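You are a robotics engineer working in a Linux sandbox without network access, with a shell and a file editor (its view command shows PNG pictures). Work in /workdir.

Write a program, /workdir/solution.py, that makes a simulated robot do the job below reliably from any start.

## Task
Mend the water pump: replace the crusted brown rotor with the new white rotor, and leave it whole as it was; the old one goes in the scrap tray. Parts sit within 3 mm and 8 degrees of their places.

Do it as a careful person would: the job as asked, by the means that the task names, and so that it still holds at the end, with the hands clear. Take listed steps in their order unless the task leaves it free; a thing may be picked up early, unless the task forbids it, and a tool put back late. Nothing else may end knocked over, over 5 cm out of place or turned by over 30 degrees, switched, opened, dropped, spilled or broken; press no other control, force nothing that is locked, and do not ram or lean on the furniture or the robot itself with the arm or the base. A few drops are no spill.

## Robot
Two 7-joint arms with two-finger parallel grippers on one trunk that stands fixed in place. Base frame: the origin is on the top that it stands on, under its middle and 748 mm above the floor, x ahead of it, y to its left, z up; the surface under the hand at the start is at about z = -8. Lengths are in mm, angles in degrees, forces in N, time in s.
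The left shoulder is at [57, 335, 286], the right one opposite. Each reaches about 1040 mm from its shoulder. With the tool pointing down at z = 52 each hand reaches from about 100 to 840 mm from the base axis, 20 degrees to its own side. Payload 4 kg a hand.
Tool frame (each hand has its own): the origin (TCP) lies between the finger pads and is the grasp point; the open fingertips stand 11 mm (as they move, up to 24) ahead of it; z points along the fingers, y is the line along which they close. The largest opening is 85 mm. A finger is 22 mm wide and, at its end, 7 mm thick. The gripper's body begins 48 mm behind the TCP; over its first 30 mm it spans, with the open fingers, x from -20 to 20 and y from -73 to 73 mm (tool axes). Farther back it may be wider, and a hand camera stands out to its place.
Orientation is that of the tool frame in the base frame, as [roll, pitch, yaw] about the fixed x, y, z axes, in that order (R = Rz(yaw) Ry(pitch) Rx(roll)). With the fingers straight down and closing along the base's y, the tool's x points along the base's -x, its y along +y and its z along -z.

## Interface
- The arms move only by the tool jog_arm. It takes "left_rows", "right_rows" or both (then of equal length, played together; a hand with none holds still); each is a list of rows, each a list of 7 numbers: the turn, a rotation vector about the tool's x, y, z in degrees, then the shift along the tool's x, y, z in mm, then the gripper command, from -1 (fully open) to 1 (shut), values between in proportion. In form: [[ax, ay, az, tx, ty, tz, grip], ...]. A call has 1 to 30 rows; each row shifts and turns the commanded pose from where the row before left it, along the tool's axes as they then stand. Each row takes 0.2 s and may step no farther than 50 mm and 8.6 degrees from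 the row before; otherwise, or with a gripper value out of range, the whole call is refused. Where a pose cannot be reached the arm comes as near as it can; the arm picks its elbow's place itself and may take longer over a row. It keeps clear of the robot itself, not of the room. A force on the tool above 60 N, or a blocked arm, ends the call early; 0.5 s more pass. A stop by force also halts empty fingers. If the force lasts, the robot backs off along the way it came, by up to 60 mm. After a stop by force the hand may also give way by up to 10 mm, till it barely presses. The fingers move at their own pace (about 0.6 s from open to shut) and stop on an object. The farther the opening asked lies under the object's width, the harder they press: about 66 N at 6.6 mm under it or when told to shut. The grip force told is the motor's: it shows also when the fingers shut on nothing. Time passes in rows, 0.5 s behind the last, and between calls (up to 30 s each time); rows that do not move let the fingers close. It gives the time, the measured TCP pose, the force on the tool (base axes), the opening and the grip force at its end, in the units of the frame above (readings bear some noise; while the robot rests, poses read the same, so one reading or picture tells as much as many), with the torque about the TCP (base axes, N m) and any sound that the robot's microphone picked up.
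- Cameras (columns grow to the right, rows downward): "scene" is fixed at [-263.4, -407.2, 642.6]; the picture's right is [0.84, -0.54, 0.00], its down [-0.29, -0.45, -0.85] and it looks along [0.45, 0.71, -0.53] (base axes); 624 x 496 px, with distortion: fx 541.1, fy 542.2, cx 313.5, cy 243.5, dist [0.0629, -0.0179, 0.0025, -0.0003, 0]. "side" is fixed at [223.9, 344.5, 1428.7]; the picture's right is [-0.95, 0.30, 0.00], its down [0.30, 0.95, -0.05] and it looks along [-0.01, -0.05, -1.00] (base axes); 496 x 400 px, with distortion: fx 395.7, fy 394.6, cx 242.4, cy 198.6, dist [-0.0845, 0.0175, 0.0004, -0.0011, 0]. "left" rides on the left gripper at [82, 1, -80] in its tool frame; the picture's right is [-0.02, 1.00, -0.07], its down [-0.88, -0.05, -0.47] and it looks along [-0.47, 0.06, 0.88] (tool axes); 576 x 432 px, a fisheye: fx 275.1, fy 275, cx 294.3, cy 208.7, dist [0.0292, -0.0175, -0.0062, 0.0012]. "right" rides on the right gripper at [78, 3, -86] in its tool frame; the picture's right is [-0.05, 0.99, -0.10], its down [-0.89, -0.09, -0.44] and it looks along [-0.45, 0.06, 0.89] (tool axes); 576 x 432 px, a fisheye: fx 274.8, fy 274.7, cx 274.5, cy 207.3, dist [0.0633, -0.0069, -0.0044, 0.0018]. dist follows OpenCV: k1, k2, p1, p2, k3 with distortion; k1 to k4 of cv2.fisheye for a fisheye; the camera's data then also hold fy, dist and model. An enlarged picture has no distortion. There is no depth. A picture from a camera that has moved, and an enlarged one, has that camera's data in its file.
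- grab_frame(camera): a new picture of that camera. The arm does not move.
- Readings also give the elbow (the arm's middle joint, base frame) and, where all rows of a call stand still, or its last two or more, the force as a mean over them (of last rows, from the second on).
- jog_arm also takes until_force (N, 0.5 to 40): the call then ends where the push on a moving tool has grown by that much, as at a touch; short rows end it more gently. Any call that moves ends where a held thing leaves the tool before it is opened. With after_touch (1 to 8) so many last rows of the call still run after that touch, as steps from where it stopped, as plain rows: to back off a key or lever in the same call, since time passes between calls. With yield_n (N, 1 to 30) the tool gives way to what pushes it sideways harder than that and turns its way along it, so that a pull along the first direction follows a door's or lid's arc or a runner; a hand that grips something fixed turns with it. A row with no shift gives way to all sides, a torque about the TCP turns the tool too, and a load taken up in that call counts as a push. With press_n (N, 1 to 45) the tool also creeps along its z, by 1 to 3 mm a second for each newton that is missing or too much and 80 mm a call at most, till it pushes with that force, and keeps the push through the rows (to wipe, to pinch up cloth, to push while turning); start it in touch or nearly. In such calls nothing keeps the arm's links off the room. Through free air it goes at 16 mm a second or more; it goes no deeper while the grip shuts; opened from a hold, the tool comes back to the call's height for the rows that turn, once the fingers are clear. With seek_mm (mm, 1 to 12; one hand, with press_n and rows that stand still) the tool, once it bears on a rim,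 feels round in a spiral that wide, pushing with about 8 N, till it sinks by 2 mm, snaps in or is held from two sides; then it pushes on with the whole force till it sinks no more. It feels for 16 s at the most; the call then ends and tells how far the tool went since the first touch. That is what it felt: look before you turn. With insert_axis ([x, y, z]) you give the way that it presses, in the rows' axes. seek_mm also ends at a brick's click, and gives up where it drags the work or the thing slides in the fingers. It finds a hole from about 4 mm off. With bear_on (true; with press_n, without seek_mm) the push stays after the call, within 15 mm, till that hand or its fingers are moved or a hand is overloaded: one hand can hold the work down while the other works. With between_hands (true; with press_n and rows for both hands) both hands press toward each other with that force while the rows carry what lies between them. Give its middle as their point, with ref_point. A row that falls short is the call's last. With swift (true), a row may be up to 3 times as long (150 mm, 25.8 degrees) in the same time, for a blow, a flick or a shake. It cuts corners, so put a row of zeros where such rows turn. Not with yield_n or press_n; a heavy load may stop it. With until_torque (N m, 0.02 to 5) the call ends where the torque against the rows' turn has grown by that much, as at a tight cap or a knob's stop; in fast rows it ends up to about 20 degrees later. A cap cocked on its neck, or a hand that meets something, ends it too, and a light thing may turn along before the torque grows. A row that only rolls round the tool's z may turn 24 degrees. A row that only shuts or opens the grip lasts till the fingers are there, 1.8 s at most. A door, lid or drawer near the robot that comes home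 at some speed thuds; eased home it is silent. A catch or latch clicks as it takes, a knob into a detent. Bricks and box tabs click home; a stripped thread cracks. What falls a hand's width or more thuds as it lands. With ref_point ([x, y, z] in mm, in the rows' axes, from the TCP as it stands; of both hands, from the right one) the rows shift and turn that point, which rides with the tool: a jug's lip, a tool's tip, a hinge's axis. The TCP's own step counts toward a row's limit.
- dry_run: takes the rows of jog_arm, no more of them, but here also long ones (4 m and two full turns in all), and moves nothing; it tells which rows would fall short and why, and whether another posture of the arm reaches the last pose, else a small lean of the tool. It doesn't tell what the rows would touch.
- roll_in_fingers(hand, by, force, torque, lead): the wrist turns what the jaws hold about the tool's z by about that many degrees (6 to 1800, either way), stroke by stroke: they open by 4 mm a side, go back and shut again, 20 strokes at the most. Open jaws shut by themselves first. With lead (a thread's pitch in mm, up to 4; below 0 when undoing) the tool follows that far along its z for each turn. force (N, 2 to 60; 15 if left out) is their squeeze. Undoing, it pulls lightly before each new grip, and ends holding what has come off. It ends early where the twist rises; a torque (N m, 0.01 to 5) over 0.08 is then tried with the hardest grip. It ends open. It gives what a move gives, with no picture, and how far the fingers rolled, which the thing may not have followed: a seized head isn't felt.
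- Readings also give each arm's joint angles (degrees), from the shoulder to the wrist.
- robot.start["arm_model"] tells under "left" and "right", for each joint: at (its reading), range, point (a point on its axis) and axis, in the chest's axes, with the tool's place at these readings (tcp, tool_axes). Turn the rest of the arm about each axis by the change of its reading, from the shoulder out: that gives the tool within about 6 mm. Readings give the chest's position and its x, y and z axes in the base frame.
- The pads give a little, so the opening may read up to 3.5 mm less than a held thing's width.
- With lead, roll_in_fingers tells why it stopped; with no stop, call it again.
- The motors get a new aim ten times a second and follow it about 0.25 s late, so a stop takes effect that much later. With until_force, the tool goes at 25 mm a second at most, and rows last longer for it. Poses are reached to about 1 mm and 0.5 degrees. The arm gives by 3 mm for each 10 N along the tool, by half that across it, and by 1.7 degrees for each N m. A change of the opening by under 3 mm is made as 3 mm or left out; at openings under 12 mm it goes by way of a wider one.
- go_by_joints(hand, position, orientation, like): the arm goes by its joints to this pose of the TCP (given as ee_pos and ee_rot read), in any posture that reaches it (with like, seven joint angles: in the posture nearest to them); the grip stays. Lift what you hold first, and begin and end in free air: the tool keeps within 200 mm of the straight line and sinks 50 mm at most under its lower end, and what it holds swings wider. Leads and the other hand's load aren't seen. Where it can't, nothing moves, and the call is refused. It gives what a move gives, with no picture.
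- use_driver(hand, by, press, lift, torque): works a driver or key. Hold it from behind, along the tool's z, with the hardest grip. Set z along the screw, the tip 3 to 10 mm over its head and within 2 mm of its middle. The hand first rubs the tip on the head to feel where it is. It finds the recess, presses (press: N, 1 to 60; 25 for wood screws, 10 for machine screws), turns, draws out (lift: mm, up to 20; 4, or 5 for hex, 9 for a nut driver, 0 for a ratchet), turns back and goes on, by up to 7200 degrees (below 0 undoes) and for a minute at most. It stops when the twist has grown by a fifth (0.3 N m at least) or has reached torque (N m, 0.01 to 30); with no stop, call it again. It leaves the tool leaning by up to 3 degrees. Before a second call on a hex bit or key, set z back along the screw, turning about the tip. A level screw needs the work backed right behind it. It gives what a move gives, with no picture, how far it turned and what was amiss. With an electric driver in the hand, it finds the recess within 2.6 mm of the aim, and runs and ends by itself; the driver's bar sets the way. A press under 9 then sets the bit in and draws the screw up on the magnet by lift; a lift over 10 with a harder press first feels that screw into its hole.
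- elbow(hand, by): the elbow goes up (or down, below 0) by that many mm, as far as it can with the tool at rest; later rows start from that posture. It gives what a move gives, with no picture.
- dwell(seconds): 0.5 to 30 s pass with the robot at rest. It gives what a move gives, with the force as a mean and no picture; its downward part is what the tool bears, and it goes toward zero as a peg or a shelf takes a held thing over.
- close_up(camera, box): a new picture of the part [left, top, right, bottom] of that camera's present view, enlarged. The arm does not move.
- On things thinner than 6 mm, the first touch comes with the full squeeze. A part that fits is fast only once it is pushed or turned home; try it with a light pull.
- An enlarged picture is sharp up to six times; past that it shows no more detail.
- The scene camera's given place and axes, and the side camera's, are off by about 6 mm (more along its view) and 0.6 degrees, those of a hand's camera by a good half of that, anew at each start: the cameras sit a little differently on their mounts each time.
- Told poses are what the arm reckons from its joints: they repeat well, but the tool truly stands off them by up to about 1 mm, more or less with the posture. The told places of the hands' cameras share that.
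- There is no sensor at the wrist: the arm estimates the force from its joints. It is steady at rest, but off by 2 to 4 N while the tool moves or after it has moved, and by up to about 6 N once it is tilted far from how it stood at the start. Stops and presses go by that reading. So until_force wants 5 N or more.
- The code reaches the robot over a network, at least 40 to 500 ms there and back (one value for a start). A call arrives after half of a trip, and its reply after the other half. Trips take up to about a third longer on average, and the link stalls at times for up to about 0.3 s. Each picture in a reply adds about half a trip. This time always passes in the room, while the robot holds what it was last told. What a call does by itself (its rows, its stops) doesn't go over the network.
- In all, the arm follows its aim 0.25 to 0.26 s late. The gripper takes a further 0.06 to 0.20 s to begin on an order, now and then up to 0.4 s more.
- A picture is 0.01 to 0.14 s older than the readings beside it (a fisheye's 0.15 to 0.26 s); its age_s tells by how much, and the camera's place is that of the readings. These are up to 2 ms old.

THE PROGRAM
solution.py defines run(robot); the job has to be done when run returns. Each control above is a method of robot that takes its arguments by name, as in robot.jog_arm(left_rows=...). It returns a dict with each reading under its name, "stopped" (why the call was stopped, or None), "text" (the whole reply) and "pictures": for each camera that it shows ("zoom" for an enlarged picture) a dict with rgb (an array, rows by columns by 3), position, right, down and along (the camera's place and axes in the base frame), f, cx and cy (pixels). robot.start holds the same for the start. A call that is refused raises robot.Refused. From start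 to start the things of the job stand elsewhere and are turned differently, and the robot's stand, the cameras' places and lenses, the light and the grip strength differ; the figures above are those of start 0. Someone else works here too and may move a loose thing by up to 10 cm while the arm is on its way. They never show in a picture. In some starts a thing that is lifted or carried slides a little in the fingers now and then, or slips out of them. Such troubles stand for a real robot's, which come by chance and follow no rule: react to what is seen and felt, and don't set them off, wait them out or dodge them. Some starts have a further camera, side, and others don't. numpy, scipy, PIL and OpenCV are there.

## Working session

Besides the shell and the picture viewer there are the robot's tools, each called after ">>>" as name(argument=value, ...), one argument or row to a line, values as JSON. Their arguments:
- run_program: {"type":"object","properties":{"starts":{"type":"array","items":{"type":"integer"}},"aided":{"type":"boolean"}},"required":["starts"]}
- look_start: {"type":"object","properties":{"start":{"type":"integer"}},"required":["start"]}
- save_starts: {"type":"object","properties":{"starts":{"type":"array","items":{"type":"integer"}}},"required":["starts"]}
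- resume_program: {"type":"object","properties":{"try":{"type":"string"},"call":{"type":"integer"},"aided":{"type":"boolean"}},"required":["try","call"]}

Start 0 reads:
time: 0.0
left_ee_pos: [320.7, 488.2, 390.0]
left_ee_rot: [-180.0, 0.0, 180.0]
left_ft_force: [0.0, 0.0, 0.0]
left_torque: [0.0, 0.0, 0.0]
left_finger_gap: 85.3
left_finger_force: 0.0
left_joint angles: [-31.6, -1.3, -0.1, 92.5, 0.0, 88.8, -148.5]
left_elbow: [49.0, 330.0, 706.0]
right_ee_pos: [376.2, 4.1, 309.5]
right_ee_rot: [180.0, 0.0, 180.0]
right_ft_force: [0.0, 0.0, 0.0]
right_torque: [0.0, 0.0, 0.0]
right_finger_gap: 85.3
right_finger_force: 0.0
right_joint angles: [46.6, 21.0, 0.3, 79.9, -0.1, 79.1, 133.7]
right_elbow: [168.2, -224.1, 679.1]
chest position: [-0.1, -0.1, 285.8]
chest axes: [[1.0, 0.0002, 0.0], [-0.0002, 1.0, 0.0], [0.0, 0.0, 1.0]]
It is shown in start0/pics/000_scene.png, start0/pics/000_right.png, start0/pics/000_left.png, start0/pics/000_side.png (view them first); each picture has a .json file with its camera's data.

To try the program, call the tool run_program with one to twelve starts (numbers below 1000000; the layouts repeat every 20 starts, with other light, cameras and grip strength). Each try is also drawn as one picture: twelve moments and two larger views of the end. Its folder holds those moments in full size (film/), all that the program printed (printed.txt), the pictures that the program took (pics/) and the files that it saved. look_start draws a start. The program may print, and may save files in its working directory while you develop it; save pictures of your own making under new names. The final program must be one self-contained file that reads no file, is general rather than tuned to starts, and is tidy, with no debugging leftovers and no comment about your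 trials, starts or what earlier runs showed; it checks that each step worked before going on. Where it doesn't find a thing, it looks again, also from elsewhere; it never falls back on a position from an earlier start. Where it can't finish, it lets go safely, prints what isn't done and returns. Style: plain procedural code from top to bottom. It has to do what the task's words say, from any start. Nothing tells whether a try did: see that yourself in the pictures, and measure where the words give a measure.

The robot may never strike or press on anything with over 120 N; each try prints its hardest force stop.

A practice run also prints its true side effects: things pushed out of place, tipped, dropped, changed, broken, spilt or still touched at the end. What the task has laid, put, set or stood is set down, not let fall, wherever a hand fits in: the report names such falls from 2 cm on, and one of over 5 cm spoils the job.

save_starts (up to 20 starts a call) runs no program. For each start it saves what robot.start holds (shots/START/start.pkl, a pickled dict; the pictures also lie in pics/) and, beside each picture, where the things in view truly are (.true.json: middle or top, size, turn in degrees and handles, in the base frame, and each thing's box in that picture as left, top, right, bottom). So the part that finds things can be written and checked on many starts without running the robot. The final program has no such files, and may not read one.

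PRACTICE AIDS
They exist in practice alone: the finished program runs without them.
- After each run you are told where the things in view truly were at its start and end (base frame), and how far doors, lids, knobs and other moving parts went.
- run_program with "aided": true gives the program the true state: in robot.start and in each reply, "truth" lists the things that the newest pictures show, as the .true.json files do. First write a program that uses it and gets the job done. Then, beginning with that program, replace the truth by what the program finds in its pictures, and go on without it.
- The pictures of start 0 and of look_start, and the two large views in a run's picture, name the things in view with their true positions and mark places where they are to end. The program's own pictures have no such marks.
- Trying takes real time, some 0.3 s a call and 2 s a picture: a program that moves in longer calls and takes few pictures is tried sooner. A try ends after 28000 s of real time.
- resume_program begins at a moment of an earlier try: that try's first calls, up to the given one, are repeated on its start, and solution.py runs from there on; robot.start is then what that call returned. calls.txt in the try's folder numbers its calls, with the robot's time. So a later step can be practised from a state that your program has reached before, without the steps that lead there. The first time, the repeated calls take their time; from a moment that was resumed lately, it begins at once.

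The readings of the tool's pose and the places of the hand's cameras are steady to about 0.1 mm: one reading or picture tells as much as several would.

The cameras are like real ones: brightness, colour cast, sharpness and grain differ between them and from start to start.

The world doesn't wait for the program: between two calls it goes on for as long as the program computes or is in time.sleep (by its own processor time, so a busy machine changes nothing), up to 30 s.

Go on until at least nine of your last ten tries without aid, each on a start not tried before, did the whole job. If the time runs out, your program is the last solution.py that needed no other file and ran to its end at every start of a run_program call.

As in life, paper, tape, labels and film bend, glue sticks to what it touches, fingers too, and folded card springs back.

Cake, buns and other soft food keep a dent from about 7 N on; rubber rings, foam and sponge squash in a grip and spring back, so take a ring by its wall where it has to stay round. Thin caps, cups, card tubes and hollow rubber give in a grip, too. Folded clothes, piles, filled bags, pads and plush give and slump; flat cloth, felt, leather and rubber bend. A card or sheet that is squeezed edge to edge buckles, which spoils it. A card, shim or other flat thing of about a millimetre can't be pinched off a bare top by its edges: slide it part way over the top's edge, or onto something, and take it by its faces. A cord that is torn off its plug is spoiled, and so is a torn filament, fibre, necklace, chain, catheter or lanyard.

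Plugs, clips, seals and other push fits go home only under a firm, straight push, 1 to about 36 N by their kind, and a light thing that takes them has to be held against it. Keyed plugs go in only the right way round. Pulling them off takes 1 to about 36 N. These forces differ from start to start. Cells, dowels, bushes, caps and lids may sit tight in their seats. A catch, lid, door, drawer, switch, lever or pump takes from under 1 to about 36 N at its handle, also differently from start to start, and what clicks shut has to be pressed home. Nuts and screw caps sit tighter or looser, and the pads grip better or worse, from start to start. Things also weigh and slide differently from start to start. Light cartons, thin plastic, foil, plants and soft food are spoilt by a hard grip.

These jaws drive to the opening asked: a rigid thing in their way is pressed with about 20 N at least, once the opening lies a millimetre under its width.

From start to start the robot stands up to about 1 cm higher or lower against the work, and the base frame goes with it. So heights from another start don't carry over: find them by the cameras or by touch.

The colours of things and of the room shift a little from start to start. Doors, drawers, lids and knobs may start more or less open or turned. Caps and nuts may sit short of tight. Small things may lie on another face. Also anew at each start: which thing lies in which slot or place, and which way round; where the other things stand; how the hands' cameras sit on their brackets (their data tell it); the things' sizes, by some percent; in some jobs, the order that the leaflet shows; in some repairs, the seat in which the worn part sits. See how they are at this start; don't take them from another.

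```bash
cd /workdir && ls -laR . | head -60 && for f in start0/pics/*.json; do echo $f; cat $f; echo; done; nproc; python3 -c "import cv2, numpy, scipy; print(cv2.__version__, numpy.__version__, scipy.__version__)"
```

```text
.:
total 16
drwxr-xr-x  4 agent agent 4096 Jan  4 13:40 .
drwxr-xr-x 22 root  root  4096 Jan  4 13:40 ..
drwxr-xr-x  2 agent agent 4096 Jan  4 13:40 pics
drwxr-xr-x  3 agent agent 4096 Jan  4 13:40 start0

./pics:
total 8
drwxr-xr-x 2 agent agent 4096 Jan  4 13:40 .
drwxr-xr-x 4 agent agent 4096 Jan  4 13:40 ..

./start0:
total 12
drwxr-xr-x 3 agent agent 4096 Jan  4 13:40 .
drwxr-xr-x 4 agent agent 4096 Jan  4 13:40 ..
drwxr-xr-x 2 agent agent 4096 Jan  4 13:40 pics

./start0/pics:
total 1368
drwxr-xr-x 2 agent agent   4096 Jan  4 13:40 .
drwxr-xr-x 3 agent agent   4096 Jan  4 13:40 ..
-rw-r--r-- 1 agent agent    272 Jan  1  1970 000_left.json
-rw-r--r-- 1 agent agent 326186 Jan  1  1970 000_left.png
-rw-r--r-- 1 agent agent    270 Jan  1  1970 000_right.json
-rw-r--r-- 1 agent agent 376434 Jan  1  1970 000_right.png
-rw-r--r-- 1 agent agent    276 Jan  1  1970 000_scene.json
-rw-r--r-- 1 agent agent 398005 Jan  1  1970 000_scene.png
-rw-r--r-- 1 agent agent    274 Jan  1  1970 000_side.json
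-rw-r--r-- 1 agent agent 268535 Jan  1  1970 000_side.png
start0/pics/000_left.json
{"position": [238.1, 489.7, 471.7], "right": [0.0158, 0.9973, 0.0722], "down": [0.8818, -0.0479, 0.4692], "along": [0.4713, 0.0562, -0.8801], "f": 275.1, "cx": 294.3, "cy": 208.7, "fy": 275.0, "dist": [0.0292, -0.0175, -0.0062, 0.0012], "model": "fisheye", "age_s": 0.189}
start0/pics/000_right.json
{"position": [298.1, 7.6, 394.2], "right": [0.0539, 0.9939, 0.0963], "down": [0.8902, -0.0915, 0.4464], "along": [0.4525, 0.0618, -0.8897], "f": 274.8, "cx": 274.5, "cy": 207.3, "fy": 274.7, "dist": [0.0633, -0.0069, -0.0044, 0.0018], "model": "fisheye", "age_s": 0.175}
start0/pics/000_scene.json
{"position": [-263.4, -407.2, 642.6], "right": [0.8432, -0.5376, 0.0], "down": [-0.2872, -0.4504, -0.8454], "along": [0.4545, 0.7128, -0.5342], "f": 541.1, "cx": 313.5, "cy": 243.5, "fy": 542.2, "dist": [0.0629, -0.0179, 0.0025, -0.0003, 0], "model": "radial", "age_s": 0.059}
start0/pics/000_side.json
{"position": [223.9, 344.5, 1428.7], "right": [-0.9536, 0.3011, 0.0], "down": [0.3007, 0.9525, -0.0482], "along": [-0.0145, -0.046, -0.9988], "f": 395.7, "cx": 242.4, "cy": 198.6, "fy": 394.6, "dist": [-0.0845, 0.0175, 0.0004, -0.0011, 0], "model": "radial", "age_s": 0.083}
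2
4.12.0 2.3.5 1.16.1
```

View /workdir/start0/pics/000_scene.png

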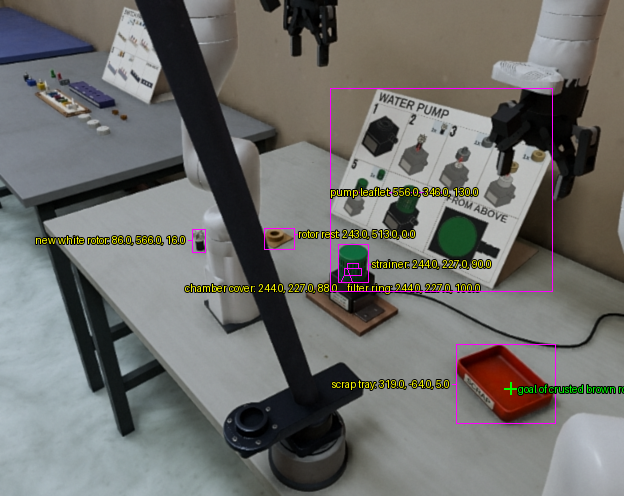

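View /workdir/start0/pics/000_right.png

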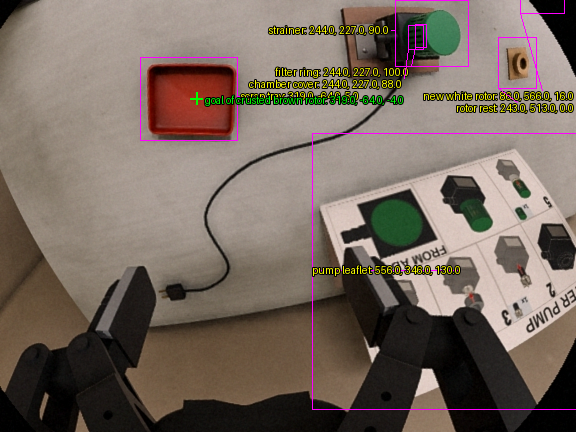

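View /workdir/start0/pics/000_left.png

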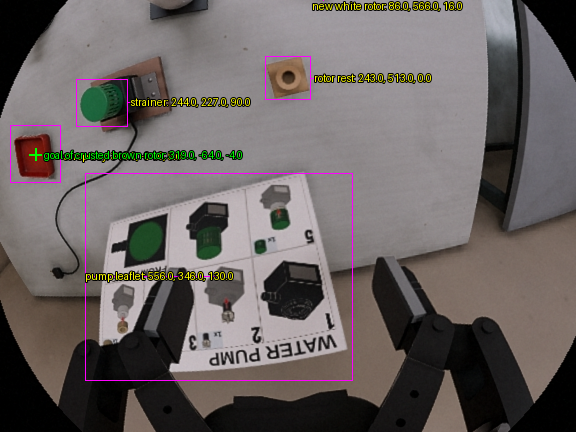

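View /workdir/start0/pics/000_side.png

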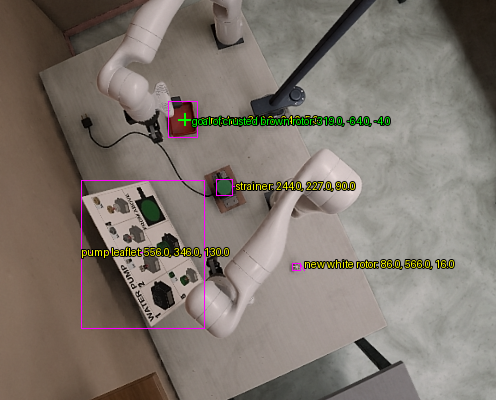

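>>> save_starts(
  starts=[0,1,2,3,4,5,6,7,8,9,10,11,12,13,14,15,16,17,18,19],
)

```text
shots/0: start.pkl, pics/000_scene.true.json, pics/000_right.true.json, pics/000_left.true.json, pics/000_side.true.json
shots/1: start.pkl, pics/000_scene.true.json, pics/000_right.true.json, pics/000_left.true.json, pics/000_side.true.json
shots/2: start.pkl, pics/000_scene.true.json, pics/000_right.true.json, pics/000_left.true.json, pics/000_side.true.json
shots/3: start.pkl, pics/000_scene.true.json, pics/000_right.true.json, pics/000_left.true.json, pics/000_side.true.json
shots/4: start.pkl, pics/000_scene.true.json, pics/000_right.true.json, pics/000_left.true.json, pics/000_side.true.json
shots/5: start.pkl, pics/000_scene.true.json, pics/000_right.true.json, pics/000_left.true.json, pics/000_side.true.json
shots/6: start.pkl, 
shots/7: start.pkl, pics/000_scene.true.json, pics/000_right.true.json, pics/000_left.true.json, pics/000_side.true.json
shots/8: start.pkl, pics/000_scene.true.json, pics/000_right.true.json, pics/000_left.true.json, pics/000_side.true.json
shots/9: start.pkl, pics/000_scene.true.json, pics/000_right.true.json, pics/000_left.true.json, pics/000_side.true.json
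shots/10: start.pkl, pics/000_scene.true.json, pics/000_right.true.json, pics/000_left.true.json, pics/000_side.true.json
shots/11: start.pkl, pics/000_scene.true.json, pics/000_right.true.json, pics/000_left.true.json, pics/000_side.true.json
shots/12: start.pkl, pics/000_scene.true.json, pics/000_right.true.json, pics/000_left.true.json, pics/000_side.true.json
shots/13: start.pkl, pics/000_scene.true.json, pics/000_right.true.json, pics/000_left.true.json, pics/000_side.true.json
shots/14: start.pkl, pics/000_scene.true.json, pics/000_right.true.json, pics/000_left.true.json, pics/000_side.true.json
shots/15: start.pkl, pics/000_scene.true.json, pics/000_right.true.json, pics/000_left.true.json, pics/000_side.true.json
shots/16: start.pkl, pics/000_scene.true.json, pics/000_right.true.json, pics/000_left.true.json, pics/000_side.true.json
shots/17: start.pkl, 
shots/18: start.pkl, 
shots/19: start.pkl, 
```

```bash
cd /workdir && ls shots/0 shots/0/pics shots/6 shots/6/pics shots/17/pics; for c in scene right left side; do echo $c; cat shots/0/pics/000_$c.true.json; echo; done; python3 -c "
import pickle
s=pickle.load(open('shots/0/start.pkl','rb'))
for k,v in s.items():
    if k=='pictures':
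        for c,p in v.items(): print(c,{a:(b if a!='rgb' else b.shape) for a,b in p.items()})
    else: print(k,v)
"
```

```text
shots/0:
pics
start.pkl

shots/0/pics:
000_left.json
000_left.png
000_left.true.json
000_right.json
000_right.png
000_right.true.json
000_scene.json
000_scene.png
000_scene.true.json
000_side.json
000_side.png
000_side.true.json

shots/17/pics:
000_left.json
000_left.png
000_right.json
000_right.png
000_scene.json
000_scene.png
000_side.json
000_side.png

shots/6:
pics
start.pkl

shots/6/pics:
000_left.json
000_left.png
000_right.json
000_right.png
000_scene.json
000_scene.png
000_side.json
000_side.png
scene
{"time_s": 0.0, "things": [{"name": "new white rotor", "centre": [86.0, 566.0, 16.0], "size": [28.0, 28.0, 48.0], "yaw": 37.0, "tilt": 0, "foot_top_z": [-8.0, 40.0], "box": [192, 229, 205, 252]}, {"name": "filter ring", "centre": [244.0, 227.0, 100.0], "size": [42.0, 42.0, 18.0], "yaw": -83.0, "tilt": 0, "foot_top_z": [91.0, 109.0], "box": [347, 263, 358, 268]}, {"name": "chamber cover", "centre": [244.0, 227.0, 88.0], "size": [44.0, 44.0, 36.0], "yaw": -83.0, "tilt": 0, "foot_top_z": [70.0, 106.0], "box": [344, 268, 361, 275]}, {"name": "strainer", "centre": [244.0, 227.0, 90.0], "size": [52.0, 52.0, 48.0], "yaw": -83.0, "tilt": 0, "foot_top_z": [66.0, 114.0], "box": [338, 244, 368, 282]}, {"name": "pump scrap", "top": [319.0, -64.0, -4.0], "size": [111.0, 88.0], "yaw": -98.0}, {"name": "scrap tray", "centre": [319.0, -64.0, 5.0], "size": [117.0, 94.0, 26.0], "yaw": -98.0, "tilt": 0, "foot_top_z": [-8.0, 19.0], "box": [456, 344, 555, 423]}, {"name": "rotor rest", "centre": [243.0, 513.0, 0.0], "size": [60.0, 60.0, 16.0], "yaw": -77.0, "tilt": 0, "foot_top_z": [-8.0, 8.0], "box": [264, 228, 294, 249]}, {"name": "pump leaflet", "centre": [556.0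, 346.0, 130.0], "size": [435.0, 200.0, 275.0], "yaw": -78.0, "tilt": 0, "foot_top_z": [-8.0, 267.0], "box": [330, 88, 552, 291]}]}
right
{"time_s": 0.0, "things": [{"name": "new white rotor", "centre": [86.0, 566.0, 16.0], "size": [28.0, 28.0, 48.0], "yaw": 37.0, "tilt": 0, "foot_top_z": [-8.0, 40.0], "box": [520, -33, 564, 13]}, {"name": "filter ring", "centre": [244.0, 227.0, 100.0], "size": [42.0, 42.0, 18.0], "yaw": -83.0, "tilt": 0, "foot_top_z": [91.0, 109.0], "box": [415, 24, 426, 47]}, {"name": "chamber cover", "centre": [244.0, 227.0, 88.0], "size": [44.0, 44.0, 36.0], "yaw": -83.0, "tilt": 0, "foot_top_z": [70.0, 106.0], "box": [408, 25, 423, 49]}, {"name": "strainer", "centre": [244.0, 227.0, 90.0], "size": [52.0, 52.0, 48.0], "yaw": -83.0, "tilt": 0, "foot_top_z": [66.0, 114.0], "box": [395, 0, 468, 66]}, {"name": "pump scrap", "top": [319.0, -64.0, -4.0], "size": [111.0, 88.0], "yaw": -98.0}, {"name": "scrap tray", "centre": [319.0, -64.0, 5.0], "size": [117.0, 94.0, 26.0], "yaw": -98.0, "tilt": 0, "foot_top_z": [-8.0, 19.0], "box": [140, 57, 237, 140]}, {"name": "rotor rest", "centre": [243.0, 513.0, 0.0], "size": [60.0, 60.0, 16.0], "yaw": -77.0, "tilt": 0, "foot_top_z": [-8.0, 8.0], "box": [498, 37, 536, 88]}, {"name": "pump leaflet", "centre": [556.0, 346.0, 130.0], "size": [435.0, 200.0, 275.0], "yaw": -78.0, "tilt": 0, "foot_top_z": [-8.0, 267.0], "box": [312, 133, 603, 409]}]}
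left
{"time_s": 0.0, "things": [{"name": "new white rotor", "centre": [86.0, 566.0, 16.0], "size": [28.0, 28.0, 48.0], "yaw": 37.0, "tilt": 0, "foot_top_z": [-8.0, 40.0], "box": [312, -26, 334, -6]}, {"name": "filter ring", "centre": [244.0, 227.0, 100.0], "size": [42.0, 42.0, 18.0], "yaw": -83.0, "tilt": 0, "foot_top_z": [91.0, 109.0]}, {"name": "chamber cover", "centre": [244.0, 227.0, 88.0], "size": [44.0, 44.0, 36.0], "yaw": -83.0, "tilt": 0, "foot_top_z": [70.0, 106.0]}, {"name": "strainer", "centre": [244.0, 227.0, 90.0], "size": [52.0, 52.0, 48.0], "yaw": -83.0, "tilt": 0, "foot_top_z": [66.0, 114.0], "box": [76, 79, 127, 126]}, {"name": "pump scrap", "top": [319.0, -64.0, -4.0], "size": [111.0, 88.0], "yaw": -98.0}, {"name": "scrap tray", "centre": [319.0, -64.0, 5.0], "size": [117.0, 94.0, 26.0], "yaw": -98.0, "tilt": 0, "foot_top_z": [-8.0, 19.0], "box": [10, 125, 60, 182]}, {"name": "rotor rest", "centre": [243.0, 513.0, 0.0], "size": [60.0, 60.0, 16.0], "yaw": -77.0, "tilt": 0, "foot_top_z": [-8.0, 8.0], "box": [265, 56, 310, 99]}, {"name": "pump leaflet", "centre": [556.0, 346.0, 130.0], "size": [435.0, 200.0, 275.0], "yaw": -78.0, "tilt": 0, "foot_top_z": [-8.0, 267.0], "box": [85, 173, 352, 380]}]}
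side
{"time_s": 0.0, "things": [{"name": "new white rotor", "centre": [86.0, 566.0, 16.0], "size": [28.0, 28.0, 48.0], "yaw": 37.0, "tilt": 0, "foot_top_z": [-8.0, 40.0], "box": [292, 263, 300, 270]}, {"name": "filter ring", "centre": [244.0, 227.0, 100.0], "size": [42.0, 42.0, 18.0], "yaw": -83.0, "tilt": 0, "foot_top_z": [91.0, 109.0]}, {"name": "chamber cover", "centre": [244.0, 227.0, 88.0], "size": [44.0, 44.0, 36.0], "yaw": -83.0, "tilt": 0, "foot_top_z": [70.0, 106.0]}, {"name": "strainer", "centre": [244.0, 227.0, 90.0], "size": [52.0, 52.0, 48.0], "yaw": -83.0, "tilt": 0, "foot_top_z": [66.0, 114.0], "box": [216, 179, 232, 195]}, {"name": "pump scrap", "top": [319.0, -64.0, -4.0], "size": [111.0, 88.0], "yaw": -98.0}, {"name": "scrap tray", "centre": [319.0, -64.0, 5.0], "size": [117.0, 94.0, 26.0], "yaw": -98.0, "tilt": 0, "foot_top_z": [-8.0, 19.0], "box": [168, 101, 197, 137]}, {"name": "rotor rest", "centre": [243.0, 513.0, 0.0], "size": [60.0, 60.0, 16.0], "yaw": -77.0, "tilt": 0, "foot_top_z": [-8.0, 8.0]}, {"name": "pump leaflet", "centre": [556.0, 346.0, 130.0], "size": [435.0, 200.0, 275.0], "yaw": -78.0, "tilt": 0, "foot_top_z": [-8.0, 267.0], "box": [81, 180, 204, 328]}]}
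stopped None
text time: 0.0
left_ee_pos: [320.7, 488.2, 390.0]
left_ee_rot: [-180.0, 0.0, 180.0]
left_ft_force: [0.0, 0.0, 0.0]
left_torque: [0.0, 0.0, 0.0]
left_finger_gap: 85.3
left_finger_force: 0.0
left_joint angles: [-31.6, -1.3, -0.1, 92.5, 0.0, 88.8, -148.5]
left_elbow: [49.0, 330.0, 706.0]
right_ee_pos: [376.2, 4.1, 309.5]
right_ee_rot: [180.0, 0.0, 180.0]
right_ft_force: [0.0, 0.0, 0.0]
right_torque: [0.0, 0.0, 0.0]
right_finger_gap: 85.3
right_finger_force: 0.0
right_joint angles: [46.6, 21.0, 0.3, 79.9, -0.1, 79.1, 133.7]
right_elbow: [168.2, -224.1, 679.1]
chest position: [-0.1, -0.1, 285.8]
chest axes: [[1.0, 0.0002, 0.0], [-0.0002, 1.0, 0.0], [0.0, 0.0, 1.0]]
time 0.0
left_ee_pos [320.7, 488.2, 390.0]
left_ee_rot [-180.0, 0.0, 180.0]
left_ft_force [0.0, 0.0, 0.0]
left_torque [0.0, 0.0, 0.0]
left_finger_gap 85.3
left_finger_force 0.0
left_joint angles [-31.6, -1.3, -0.1, 92.5, 0.0, 88.8, -148.5]
left_elbow [49.0, 330.0, 706.0]
right_ee_pos [376.2, 4.1, 309.5]
right_ee_rot [180.0, 0.0, 180.0]
right_ft_force [0.0, 0.0, 0.0]
right_torque [0.0, 0.0, 0.0]
right_finger_gap 85.3
right_finger_force 0.0
right_joint angles [46.6, 21.0, 0.3, 79.9, -0.1, 79.1, 133.7]
right_elbow [168.2, -224.1, 679.1]
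chest position [-0.1, -0.1, 285.8]
chest axes [[1.0, 0.0002, 0.0], [-0.0002, 1.0, 0.0], [0.0, 0.0, 1.0]]
scene {'position': array([-263.4, -407.2,  642.6]), 'right': array([ 0.8432, -0.5376,  0.    ]), 'down': array([-0.2872, -0.4504, -0.8454]), 'along': array([ 0.4545,  0.7128, -0.5342]), 'f': 541.1, 'cx': 313.5, 'cy': 243.5, 'fy': 542.2, 'dist': array([ 0.0629, -0.0179,  0.0025, -0.0003,  0.    ]), 'model': 'radial', 'age_s': 0.059, 'rgb': (496, 624, 3)}
right {'position': array([298.1,   7.6, 394.2]), 'right': array([0.0539, 0.9939, 0.0963]), 'down': array([ 0.8902, -0.0915,  0.4464]), 'along': array([ 0.4525,  0.0618, -0.8897]), 'f': 274.8, 'cx': 274.5, 'cy': 207.3, 'fy': 274.7, 'dist': array([ 0.0633, -0.0069, -0.0044,  0.0018]), 'model': 'fisheye', 'age_s': 0.175, 'rgb': (432, 576, 3)}
left {'position': array([238.1, 489.7, 471.7]), 'right': array([0.0158, 0.9973, 0.0722]), 'down': array([ 0.8818, -0.0479,  0.4692]), 'along': array([ 0.4713,  0.0562, -0.8801]), 'f': 275.1, 'cx': 294.3, 'cy': 208.7, 'fy': 275.0, 'dist': array([ 0.0292, -0.0175, -0.0062,  0.0012]), 'model': 'fisheye', 'age_s': 0.189, 'rgb': (432, 576, 3)}
side {'position': array([ 223.9,  344.5, 1428.7]), 'right': array([-0.9536,  0.3011,  0.    ]), 'down': array([ 0.3007,  0.9525, -0.0482]), 'along': array([-0.0145, -0.046 , -0.9988]), 'f': 395.7, 'cx': 242.4, 'cy': 198.6, 'fy': 394.6, 'dist': array([-0.0845,  0.0175,  0.0004, -0.0011,  0.    ]), 'model': 'radial', 'age_s': 0.083, 'rgb': (400, 496, 3)}
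arm_model {'left': {'at': [-31.55, -1.26, -0.06, 92.48, 0.0, 88.79, -148.53], 'range': [[-175.0, 175.0], [-126.0, 126.0], [-175.0, 175.0], [2.0, 145.0], [-175.0, 175.0], [-117.0, 117.0], [-175.0, 175.0]], 'point': [[60.0, 330.0, -128.3], [57.2, 334.6, 0.0], [49.9, 337.6, 210.4], [49.3, 329.7, 420.7], [230.3, 433.2, 416.3], [320.7, 488.3, 414.0], [320.8, 488.2, 246.6]], 'axis': [[0.0, 0.0, -1.0], [-0.5233, 0.8521, 0.0], [-0.0188, -0.0115, 0.9998], [-0.5224, 0.8527, 0.0], [0.8525, 0.5223, -0.0211], [-0.5224, 0.8527, 0.0], [0.0, 0.0, -1.0]], 'slides': [False, False, False, False, False, False, False], 'tcp': [320.8, 488.2, 104.5], 'tool_axes': [[-1.0, -0.0004, 0.0], [-0.0004, 1.0, 0.0], [0.0, 0.0, -1.0]]}, 'right': {'at': [46.61, 21.05, 0.3, 79.87, -0.12, 79.05, 133.73], 'range': [[-175.0, 175.0], [-126.0, 126.0], [-175.0, 175.0], [2.0, 145.0], [-175.0, 175.0], [-117.0, 117.0], [-175.0, 175.0]], 'point': [[60.0, -330.0, -128.3], [63.9, -333.7, 0.0], [120.5, -283.2, 196.4], [167.8, -223.9, 392.7], [304.5, -71.5, 353.2], [376.3, 3.8, 333.1], [376.2, 4.0, 165.7]], 'axis': [[0.0, 0.0, 1.0], [-0.7267, 0.687, 0.0], [-0.2468, -0.261, -0.9333], [-0.7232, 0.6906, -0.0019], [-0.6783, -0.7099, 0.1894], [-0.723, 0.6909, 0.0001], [-0.0003, -0.0004, 1.0]], 'slides': [False, False, False, False, False, False, False], 'tcp': [376.2, 4.1, 23.6], 'tool_axes': [[-1.0, -0.0006, -0.0003], [-0.0006, 1.0, 0.0004], [0.0003, 0.0004, -1.0]]}}
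```

```bash
cd /workdir && python3 -c "
import pickle,json,glob
import numpy as np
from PIL import Image
for i in range(20):
    s=pickle.load(open(f'shots/{i}/start.pkl','rb'))
    print('==',i,list(s['pictures']),s['left_ee_pos'],s['left_ee_rot'],s['right_ee_pos'],s['right_ee_rot'],s['pictures']['scene']['position'], s['chest position'])
    T={}
    for f in glob.glob(f'shots/{i}/pics/*.true.json'):
        for t in json.load(open(f))['things']: T[t['name']]=t
    for n,t in sorted(T.items()): print('   ',n,t.get('centre',t.get('top')),t['size'],t['yaw'],t.get('tilt'),t.get('foot_top_z'))
ims=[Image.open(f'shots/{i}/pics/000_scene.png').convert('RGB') for i in range(20)]
for k in range(4):
    W=Image.new('RGB',(624*3,496*2))
    for j,im in enumerate(ims[k*6:k*6+6]): W.paste(im.resize((624,496)),((j%3)*624,(j//3)*496))
    W.save(f'pics/scenes{k}.png')
"
```

```text
== 0 ['scene', 'right', 'left', 'side'] [320.7, 488.2, 390.0] [-180.0, 0.0, 180.0] [376.2, 4.1, 309.5] [180.0, 0.0, 180.0] [-263.4 -407.2  642.6] [-0.1, -0.1, 285.8]
    chamber cover [244.0, 227.0, 88.0] [44.0, 44.0, 36.0] -83.0 0 [70.0, 106.0]
    filter ring [244.0, 227.0, 100.0] [42.0, 42.0, 18.0] -83.0 0 [91.0, 109.0]
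    new white rotor [86.0, 566.0, 16.0] [28.0, 28.0, 48.0] 37.0 0 [-8.0, 40.0]
    pump leaflet [556.0, 346.0, 130.0] [435.0, 200.0, 275.0] -78.0 0 [-8.0, 267.0]
    pump scrap [319.0, -64.0, -4.0] [111.0, 88.0] -98.0 None None
    rotor rest [243.0, 513.0, 0.0] [60.0, 60.0, 16.0] -77.0 0 [-8.0, 8.0]
    scrap tray [319.0, -64.0, 5.0] [117.0, 94.0, 26.0] -98.0 0 [-8.0, 19.0]
    strainer [244.0, 227.0, 90.0] [52.0, 52.0, 48.0] -83.0 0 [66.0, 114.0]
== 1 ['scene', 'right', 'left', 'side'] [424.7, 522.1, 343.7] [180.0, 0.0, 180.0] [375.9, 9.6, 374.5] [-180.0, 0.0, -180.0] [-403.8 -470.9 1065.5] [-0.1, -0.1, 285.7]
    chamber cover [274.0, 106.0, 93.0] [44.0, 44.0, 36.0] -101.0 0 [75.0, 111.0]
    filter ring [274.0, 106.0, 105.0] [42.0, 42.0, 18.0] -101.0 0 [96.0, 114.0]
    new white rotor [165.0, 297.0, 21.0] [28.0, 28.0, 48.0] -136.0 0 [-3.0, 45.0]
    pump leaflet [545.0, 52.0, 126.0] [410.0, 188.0, 259.0] -99.0 0 [-3.0, 256.0]
    pump scrap [122.0, -123.0, 1.0] [102.0, 90.0] -71.0 None None
    rotor rest [347.0, 389.0, 5.0] [60.0, 60.0, 16.0] -103.0 0 [-3.0, 13.0]
    strainer [274.0, 106.0, 95.0] [52.0, 52.0, 48.0] -101.0 0 [71.0, 119.0]
== 2 ['scene', 'right', 'left', 'side'] [371.3, 491.6, 337.7] [180.0, 0.0, 180.0] [375.8, 5.9, 353.9] [180.0, 0.0, 180.0] [ 426.7 -363.   863.6] [-0.0, -0.1, 285.7]
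    chamber cover [209.0, 118.0, 94.0] [44.0, 44.0, 36.0] -89.0 0 [76.0, 112.0]
    filter ring [209.0, 118.0, 106.0] [42.0, 42.0, 18.0] -89.0 0 [97.0, 115.0]
    new white rotor [188.0, 296.0, 22.0] [28.0, 28.0, 48.0] 156.0 0 [-2.0, 46.0]
    pump leaflet [496.0, 53.0, 131.0] [423.0, 194.0, 267.0] -82.0 0 [-2.0, 265.0]
    pump scrap [206.0, -155.0, 2.0] [98.0, 85.0] -78.0 None None
    rotor rest [224.0, 459.0, 6.0] [60.0, 60.0, 16.0] -89.0 0 [-2.0, 14.0]
    scrap tray [206.0, -155.0, 13.0] [104.0, 91.0, 30.0] -78.0 0 [-2.0, 27.0]
    strainer [209.0, 118.0, 96.0] [52.0, 52.0, 48.0] -89.0 0 [72.0, 120.0]
== 3 ['scene', 'right', 'left', 'side'] [464.0, 434.2, 309.4] [-180.0, 0.0, 180.0] [376.0, 10.0, 377.2] [180.0, 0.0, 180.0] [-189.4 -245.2  861.1] [0.0, -0.0, 285.7]
    chamber cover [211.0, 98.0, 89.0] [44.0, 44.0, 36.0] -97.0 0 [71.0, 107.0]
    filter ring [211.0, 98.0, 101.0] [42.0, 42.0, 18.0] -97.0 0 [92.0, 110.0]
    new white rotor [247.0, 204.0, 17.0] [28.0, 28.0, 48.0] 140.0 0 [-7.0, 41.0]
    pump leaflet [494.0, 125.0, 137.0] [454.0, 208.0, 287.0] -90.0 0 [-7.0, 280.0]
    pump scrap [220.0, -134.0, -3.0] [104.0, 78.0] -78.0 None None
    rotor rest [197.0, 427.0, 1.0] [60.0, 60.0, 16.0] -126.0 0 [-7.0, 9.0]
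    scrap tray [220.0, -134.0, 6.0] [110.0, 84.0, 26.0] -78.0 0 [-7.0, 19.0]
    strainer [211.0, 98.0, 91.0] [52.0, 52.0, 48.0] -97.0 0 [67.0, 115.0]
== 4 ['scene', 'right', 'left', 'side'] [543.4, 8.9, 291.8] [179.9, -0.1, -179.9] [437.1, -449.0, 365.4] [-180.0, 0.1, 180.0] [   80.2 -1037.4   971.4] [-0.2, -0.0, 285.7]
    chamber cover [254.0, -65.0, 87.0] [44.0, 44.0, 36.0] -75.0 0 [69.0, 105.0]
    filter ring [254.0, -65.0, 99.0] [42.0, 42.0, 18.0] -75.0 0 [90.0, 108.0]
    new white rotor [260.0, 73.0, 15.0] [28.0, 28.0, 48.0] -145.0 0 [-9.0, 39.0]
    pump leaflet [550.0, -61.0, 128.0] [433.0, 199.0, 274.0] -60.0 0 [-9.0, 264.0]
    pump scrap [204.0, -301.0, -6.0] [99.0, 88.0] -105.0 None None
    strainer [254.0, -65.0, 89.0] [52.0, 52.0, 48.0] -75.0 0 [65.0, 113.0]
== 5 ['scene', 'right', 'left', 'side'] [401.4, 557.9, 343.9] [-179.9, -0.1, -179.9] [368.7, 74.4, 352.5] [-180.0, 0.0, 179.8] [ 602.  -381.6  716.3] [0.2, 0.1, 285.7]
    chamber cover [220.0, 191.0, 93.0] [44.0, 44.0, 36.0] -79.0 0 [75.0, 111.0]
    filter ring [220.0, 191.0, 105.0] [42.0, 42.0, 18.0] -79.0 0 [96.0, 114.0]
    new white rotor [153.0, 148.0, 21.0] [28.0, 28.0, 48.0] -27.0 0 [-3.0, 45.0]
    pump leaflet [476.0, 222.0, 139.0] [449.0, 206.0, 283.0] -69.0 0 [-3.0, 280.0]
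    pump scrap [173.0, -35.0, 1.0] [113.0, 85.0] -48.0 None None
    scrap tray [173.0, -35.0, 11.0] [119.0, 91.0, 28.0] -48.0 0 [-3.0, 25.0]
    strainer [220.0, 191.0, 95.0] [52.0, 52.0, 48.0] -79.0 0 [71.0, 119.0]
== 6 ['scene', 'right', 'left', 'side'] [499.4, 430.8, 309.4] [-180.0, 0.1, -179.9] [374.8, -29.7, 373.2] [180.0, 0.0, -179.9] [ 539.7 -868.8  960.9] [-0.0, 0.0, 285.8]
== 7 ['scene', 'right', 'left', 'side'] [413.1, 353.7, 295.7] [-180.0, 0.1, -180.0] [375.7, 15.8, 360.4] [-179.9, 0.0, 180.0] [-264.4  478.3  740.1] [-0.1, -0.1, 285.8]
    chamber cover [199.0, 104.0, 91.0] [44.0, 44.0, 36.0] -90.0 0 [73.0, 109.0]
    filter ring [199.0, 104.0, 103.0] [42.0, 42.0, 18.0] -90.0 0 [94.0, 112.0]
    new white rotor [190.0, 245.0, 19.0] [28.0, 28.0, 48.0] -93.0 0 [-5.0, 43.0]
    pump leaflet [514.0, 63.0, 125.0] [411.0, 189.0, 260.0] -80.0 0 [-5.0, 255.0]
    pump scrap [231.0, -178.0, -1.0] [105.0, 79.0] -73.0 None None
    rotor rest [180.0, 352.0, 3.0] [60.0, 60.0, 16.0] -105.0 0 [-5.0, 11.0]
    scrap tray [231.0, -178.0, 10.0] [111.0, 85.0, 30.0] -73.0 0 [-5.0, 25.0]
    strainer [199.0, 104.0, 93.0] [52.0, 52.0, 48.0] -90.0 0 [69.0, 117.0]
== 8 ['scene', 'right', 'left', 'side'] [376.8, 501.3, 396.6] [180.0, 0.0, 179.9] [372.6, 51.4, 350.5] [179.9, 0.0, 180.0] [ -31.1 -418.9  858.1] [0.0, -0.1, 285.9]
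    new white rotor [148.0, 251.0, 22.0] [28.0, 28.0, 48.0] 31.0 0 [-2.0, 46.0]
    pump leaflet [448.0, 355.0, 140.0] [450.0, 206.0, 284.0] -74.0 0 [-2.0, 282.0]
    pump scrap [136.0, -65.0, 1.0] [99.0, 81.0] -122.0 None None
    scrap tray [136.0, -65.0, 11.0] [105.0, 87.0, 27.0] -122.0 0 [-2.0, 24.0]
    strainer [212.0, 263.0, 96.0] [52.0, 52.0, 48.0] -82.0 0 [72.0, 120.0]
== 9 ['scene', 'right', 'left', 'side'] [541.0, -52.3, 316.4] [-180.0, 0.0, -180.0] [433.8, -615.0, 316.1] [180.0, 0.0, 180.0] [ 140.7 -890.8  762.4] [-0.1, -0.2, 285.6]
    chamber cover [167.0, -94.0, 89.0] [44.0, 44.0, 36.0] -77.0 0 [71.0, 107.0]
    new white rotor [261.0, 63.0, 16.0] [28.0, 28.0, 48.0] 61.0 0 [-8.0, 40.0]
    pump leaflet [482.0, -113.0, 133.0] [444.0, 203.0, 280.0] -70.0 0 [-8.0, 273.0]
    pump scrap [243.0, -393.0, -4.0] [101.0, 90.0] -135.0 None None
    scrap tray [243.0, -393.0, 6.0] [107.0, 96.0, 27.0] -135.0 0 [-8.0, 19.0]
    strainer [167.0, -94.0, 91.0] [52.0, 52.0, 48.0] -77.0 0 [67.0, 115.0]
== 10 ['scene', 'right', 'left', 'side'] [442.5, 607.8, 297.0] [-179.9, -0.1, 180.0] [376.1, 8.7, 363.0] [180.0, 0.0, -180.0] [-155.3 -448.5  893.6] [0.1, 0.0, 285.9]
    chamber cover [201.0, 130.0, 93.0] [44.0, 44.0, 36.0] -78.0 0 [75.0, 111.0]
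    filter ring [201.0, 130.0, 105.0] [42.0, 42.0, 18.0] -78.0 0 [96.0, 114.0]
    new white rotor [150.0, 269.0, 20.0] [28.0, 28.0, 48.0] 102.0 0 [-4.0, 44.0]
    pump leaflet [475.0, 229.0, 138.0] [448.0, 205.0, 283.0] -80.0 0 [-4.0, 279.0]
    pump scrap [193.0, -214.0, 1.0] [97.0, 80.0] -50.0 None None
    rotor rest [164.0, 473.0, 4.0] [60.0, 60.0, 16.0] -98.0 0 [-4.0, 12.0]
    strainer [201.0, 130.0, 95.0] [52.0, 52.0, 48.0] -78.0 0 [71.0, 119.0]
== 11 ['scene', 'right', 'left', 'side'] [459.1, -19.5, 387.8] [-180.0, -0.1, 180.0] [377.9, -455.9, 307.3] [179.9, -0.1, 180.0] [  59.2 -925.8  816.6] [0.0, 0.2, 285.7]
    chamber cover [250.0, -278.0, 94.0] [44.0, 44.0, 36.0] -81.0 0 [76.0, 112.0]
    filter ring [250.0, -278.0, 106.0] [42.0, 42.0, 18.0] -81.0 0 [97.0, 115.0]
    new white rotor [235.0, -76.0, 22.0] [28.0, 28.0, 48.0] 156.0 0 [-2.0, 46.0]
    pump leaflet [465.0, -182.0, 140.0] [450.0, 206.0, 284.0] -65.0 0 [-2.0, 282.0]
    pump scrap [279.0, -564.0, 2.0] [100.0, 83.0] -108.0 None None
    scrap tray [279.0, -564.0, 12.0] [106.0, 89.0, 28.0] -108.0 0 [-2.0, 26.0]
    strainer [250.0, -278.0, 96.0] [52.0, 52.0, 48.0] -81.0 0 [72.0, 120.0]
== 12 ['scene', 'right', 'left', 'side'] [403.9, 479.4, 293.5] [180.0, 0.0, -180.0] [376.1, -19.4, 314.8] [180.0, 0.1, 180.0] [-145.9 -529.4  793.4] [0.0, -0.1, 285.7]
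    chamber cover [185.0, 130.0, 88.0] [44.0, 44.0, 36.0] -76.0 0 [70.0, 106.0]
    filter ring [185.0, 130.0, 100.0] [42.0, 42.0, 18.0] -76.0 0 [91.0, 109.0]
    new white rotor [113.0, 168.0, 16.0] [28.0, 28.0, 48.0] 178.0 0 [-8.0, 40.0]
    pump leaflet [492.0, 253.0, 124.0] [418.0, 192.0, 264.0] -80.0 0 [-8.0, 256.0]
    pump scrap [256.0, -206.0, -4.0] [109.0, 85.0] -85.0 None None
    scrap tray [256.0, -206.0, 5.0] [116.0, 91.0, 26.0] -85.0 0 [-8.0, 18.0]
    strainer [185.0, 130.0, 90.0] [52.0, 52.0, 48.0] -76.0 0 [66.0, 114.0]
== 13 ['scene', 'right', 'left', 'side'] [332.5, 507.4, 387.7] [-180.0, 0.0, -179.9] [375.1, 31.8, 370.0] [179.9, 0.0, -180.0] [-1221.    606.8   997. ] [-0.0, 0.1, 285.8]
    chamber cover [165.0, 140.0, 94.0] [44.0, 44.0, 36.0] -76.0 0 [76.0, 112.0]
    filter ring [165.0, 140.0, 106.0] [42.0, 42.0, 18.0] -76.0 0 [97.0, 115.0]
    new white rotor [85.0, 223.0, 21.0] [28.0, 28.0, 48.0] 78.0 0 [-3.0, 45.0]
    pump leaflet [410.0, 312.0, 124.0] [402.0, 184.0, 254.0] -61.0 0 [-3.0, 251.0]
    pump scrap [182.0, -52.0, 1.0] [103.0, 89.0] -90.0 None None
    rotor rest [114.0, 490.0, 5.0] [60.0, 60.0, 16.0] -127.0 0 [-3.0, 13.0]
    scrap tray [182.0, -52.0, 11.0] [109.0, 95.0, 27.0] -90.0 0 [-3.0, 25.0]
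    strainer [165.0, 140.0, 96.0] [52.0, 52.0, 48.0] -76.0 0 [72.0, 120.0]
== 14 ['scene', 'right', 'left', 'side'] [543.4, -5.0, 339.6] [-180.0, 0.0, -179.9] [445.8, -509.7, 314.6] [180.0, 0.1, 180.0] [-1043.4   -20.5  1176. ] [-0.0, -0.2, 285.6]
    chamber cover [241.0, -169.0, 90.0] [44.0, 44.0, 36.0] -54.0 0 [72.0, 108.0]
    filter ring [241.0, -169.0, 102.0] [42.0, 42.0, 18.0] -54.0 0 [93.0, 111.0]
    new white rotor [16.0, 144.0, 18.0] [28.0, 28.0, 48.0] 104.0 0 [-6.0, 42.0]
    pump leaflet [531.0, -63.0, 127.0] [420.0, 193.0, 265.0] -46.0 0 [-6.0, 259.0]
    pump scrap [353.0, -383.0, -2.0] [112.0, 78.0] -77.0 None None
    scrap tray [353.0, -383.0, 8.0] [119.0, 83.0, 28.0] -77.0 0 [-6.0, 22.0]
    strainer [241.0, -169.0, 92.0] [52.0, 52.0, 48.0] -54.0 0 [68.0, 116.0]
== 15 ['scene', 'right', 'left', 'side'] [426.1, 172.0, 374.0] [-180.0, 0.0, 180.0] [423.3, -179.0, 356.0] [-180.0, 0.0, -180.0] [-222.9  253.9  840.8] [-0.1, 0.1, 285.8]
    new white rotor [140.0, 222.0, 19.0] [28.0, 28.0, 48.0] 31.0 0 [-5.0, 43.0]
    pump leaflet [528.0, 37.0, 133.0] [439.0, 201.0, 277.0] -66.0 0 [-5.0, 272.0]
    pump scrap [255.0, -273.0, -2.0] [97.0, 87.0] -67.0 None None
    scrap tray [255.0, -273.0, 8.0] [103.0, 93.0, 27.0] -67.0 0 [-5.0, 21.0]
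    strainer [239.0, 26.0, 93.0] [52.0, 52.0, 48.0] -76.0 0 [69.0, 117.0]
== 16 ['scene', 'right', 'left', 'side'] [416.5, 349.5, 347.9] [-180.0, 0.1, -180.0] [376.0, -19.9, 329.6] [180.0, 0.0, 180.0] [-699.3  936.7 1259.2] [-0.2, -0.0, 285.8]
    chamber cover [194.0, 90.0, 93.0] [44.0, 44.0, 36.0] -89.0 0 [75.0, 111.0]
    filter ring [194.0, 90.0, 105.0] [42.0, 42.0, 18.0] -89.0 0 [96.0, 114.0]
    new white rotor [296.0, 255.0, 21.0] [28.0, 28.0, 48.0] -148.0 0 [-3.0, 45.0]
    pump leaflet [538.0, 127.0, 120.0] [388.0, 178.0, 245.0] -89.0 0 [-3.0, 243.0]
    pump scrap [102.0, -174.0, 1.0] [109.0, 85.0] -104.0 None None
    rotor rest [212.0, 428.0, 5.0] [60.0, 60.0, 16.0] -74.0 0 [-3.0, 13.0]
    strainer [194.0, 90.0, 95.0] [52.0, 52.0, 48.0] -89.0 0 [71.0, 119.0]
== 17 ['scene', 'right', 'left', 'side'] [387.4, 584.0, 327.9] [180.0, 0.0, -179.9] [376.0, 9.4, 335.7] [-180.0, 0.0, -180.0] [-769.5 -565.5 1169.6] [-0.0, 0.1, 285.8]
== 18 ['scene', 'right', 'left', 'side'] [389.4, 244.8, 294.6] [179.9, 0.0, 179.9] [373.4, -45.8, 379.6] [180.0, -0.1, 180.0] [-471.4 -523.6  879.4] [-0.2, 0.1, 285.5]
== 19 ['scene', 'right', 'left', 'side'] [418.2, 466.7, 371.7] [179.9, 0.0, -179.9] [376.0, 13.3, 302.0] [179.9, 0.0, 180.0] [ 539.8 -590.6  632.4] [-0.1, 0.0, 285.9]
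```

View /workdir/pics/scenes0.png

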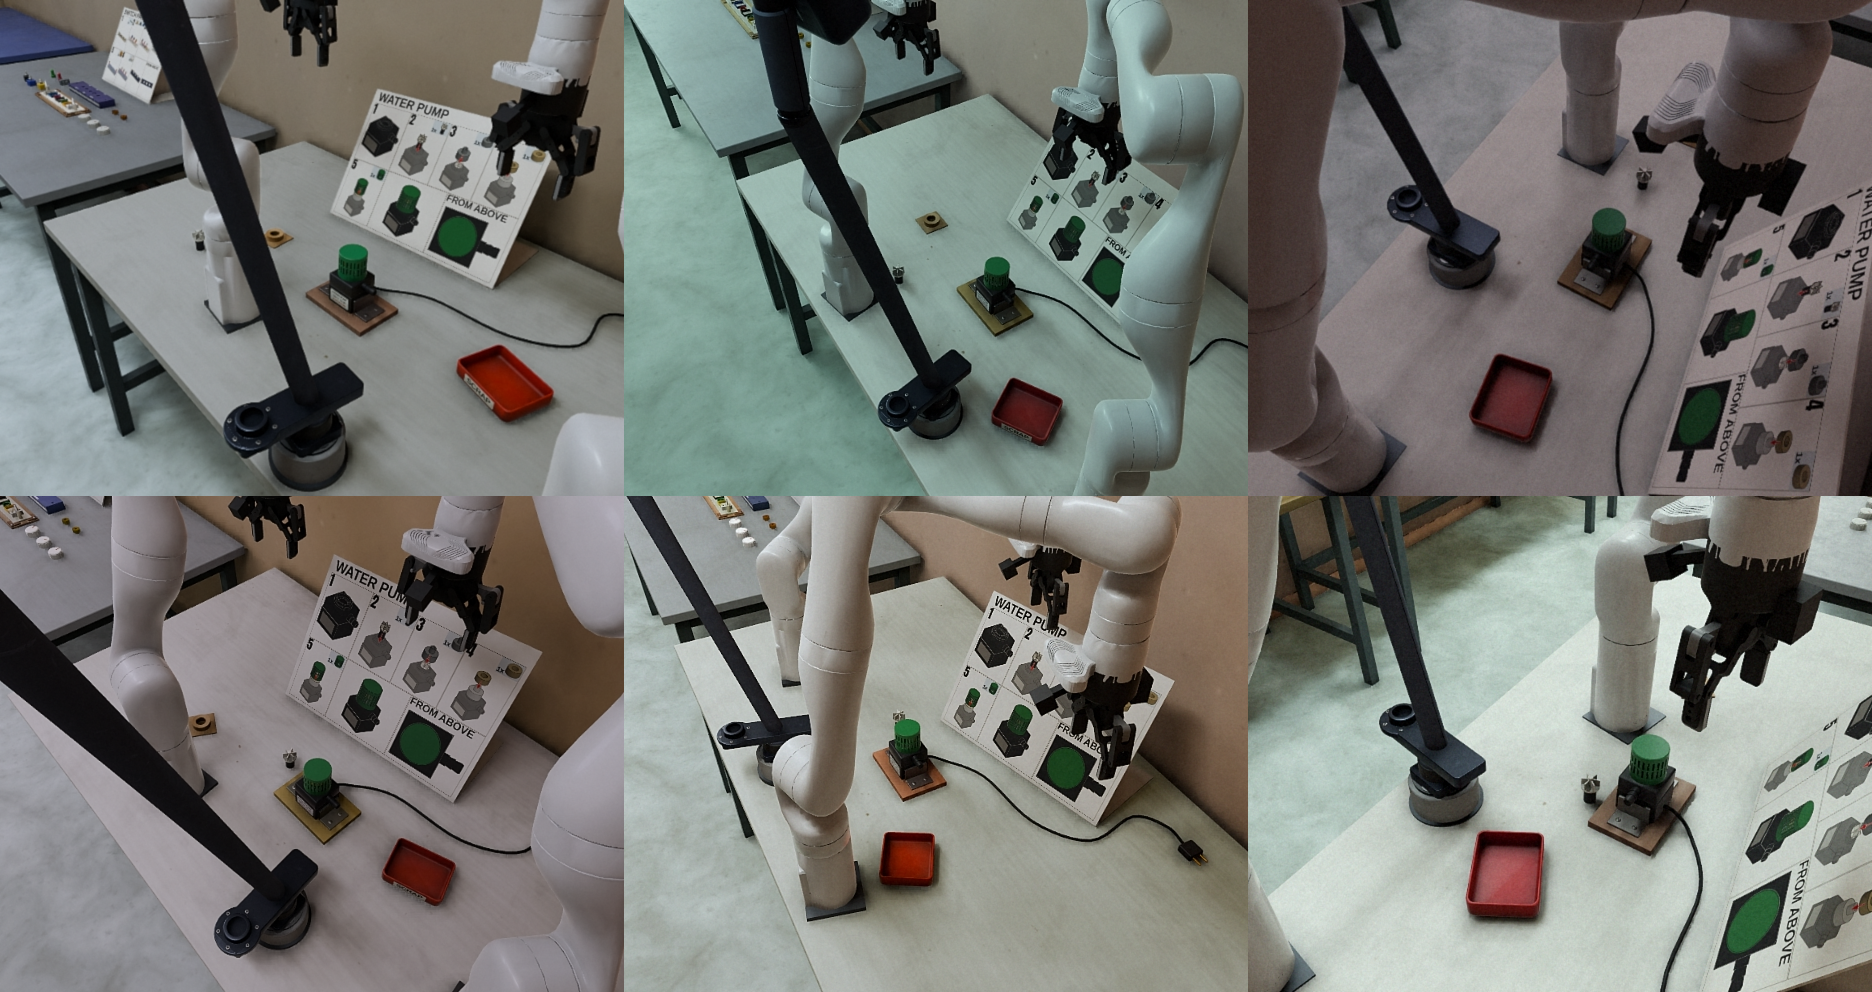

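```bash
cd /workdir && cat > solution.py <<'EOF'
import numpy as np
def run(robot):
    print(robot.start.get('truth'))
    for cam,box in [('scene',[330,85,560,290]),('left',[85,170,352,380]),('left',[240,240,340,340]),('left',[180,250,270,350]),('left',[230,170,320,260]),('left',[90,260,170,350]),('scene',[300,235,400,335]),('scene',[170,210,300,280]),('left',[60,50,180,140]),('scene',[430,110,550,210])]:
        r=robot.close_up(camera=cam,box=box)
        print(r['text'], {k:(v if k!='rgb' else v.shape) for k,v in r['pictures']['zoom'].items()})
EOF
```

```text
(no output)
```

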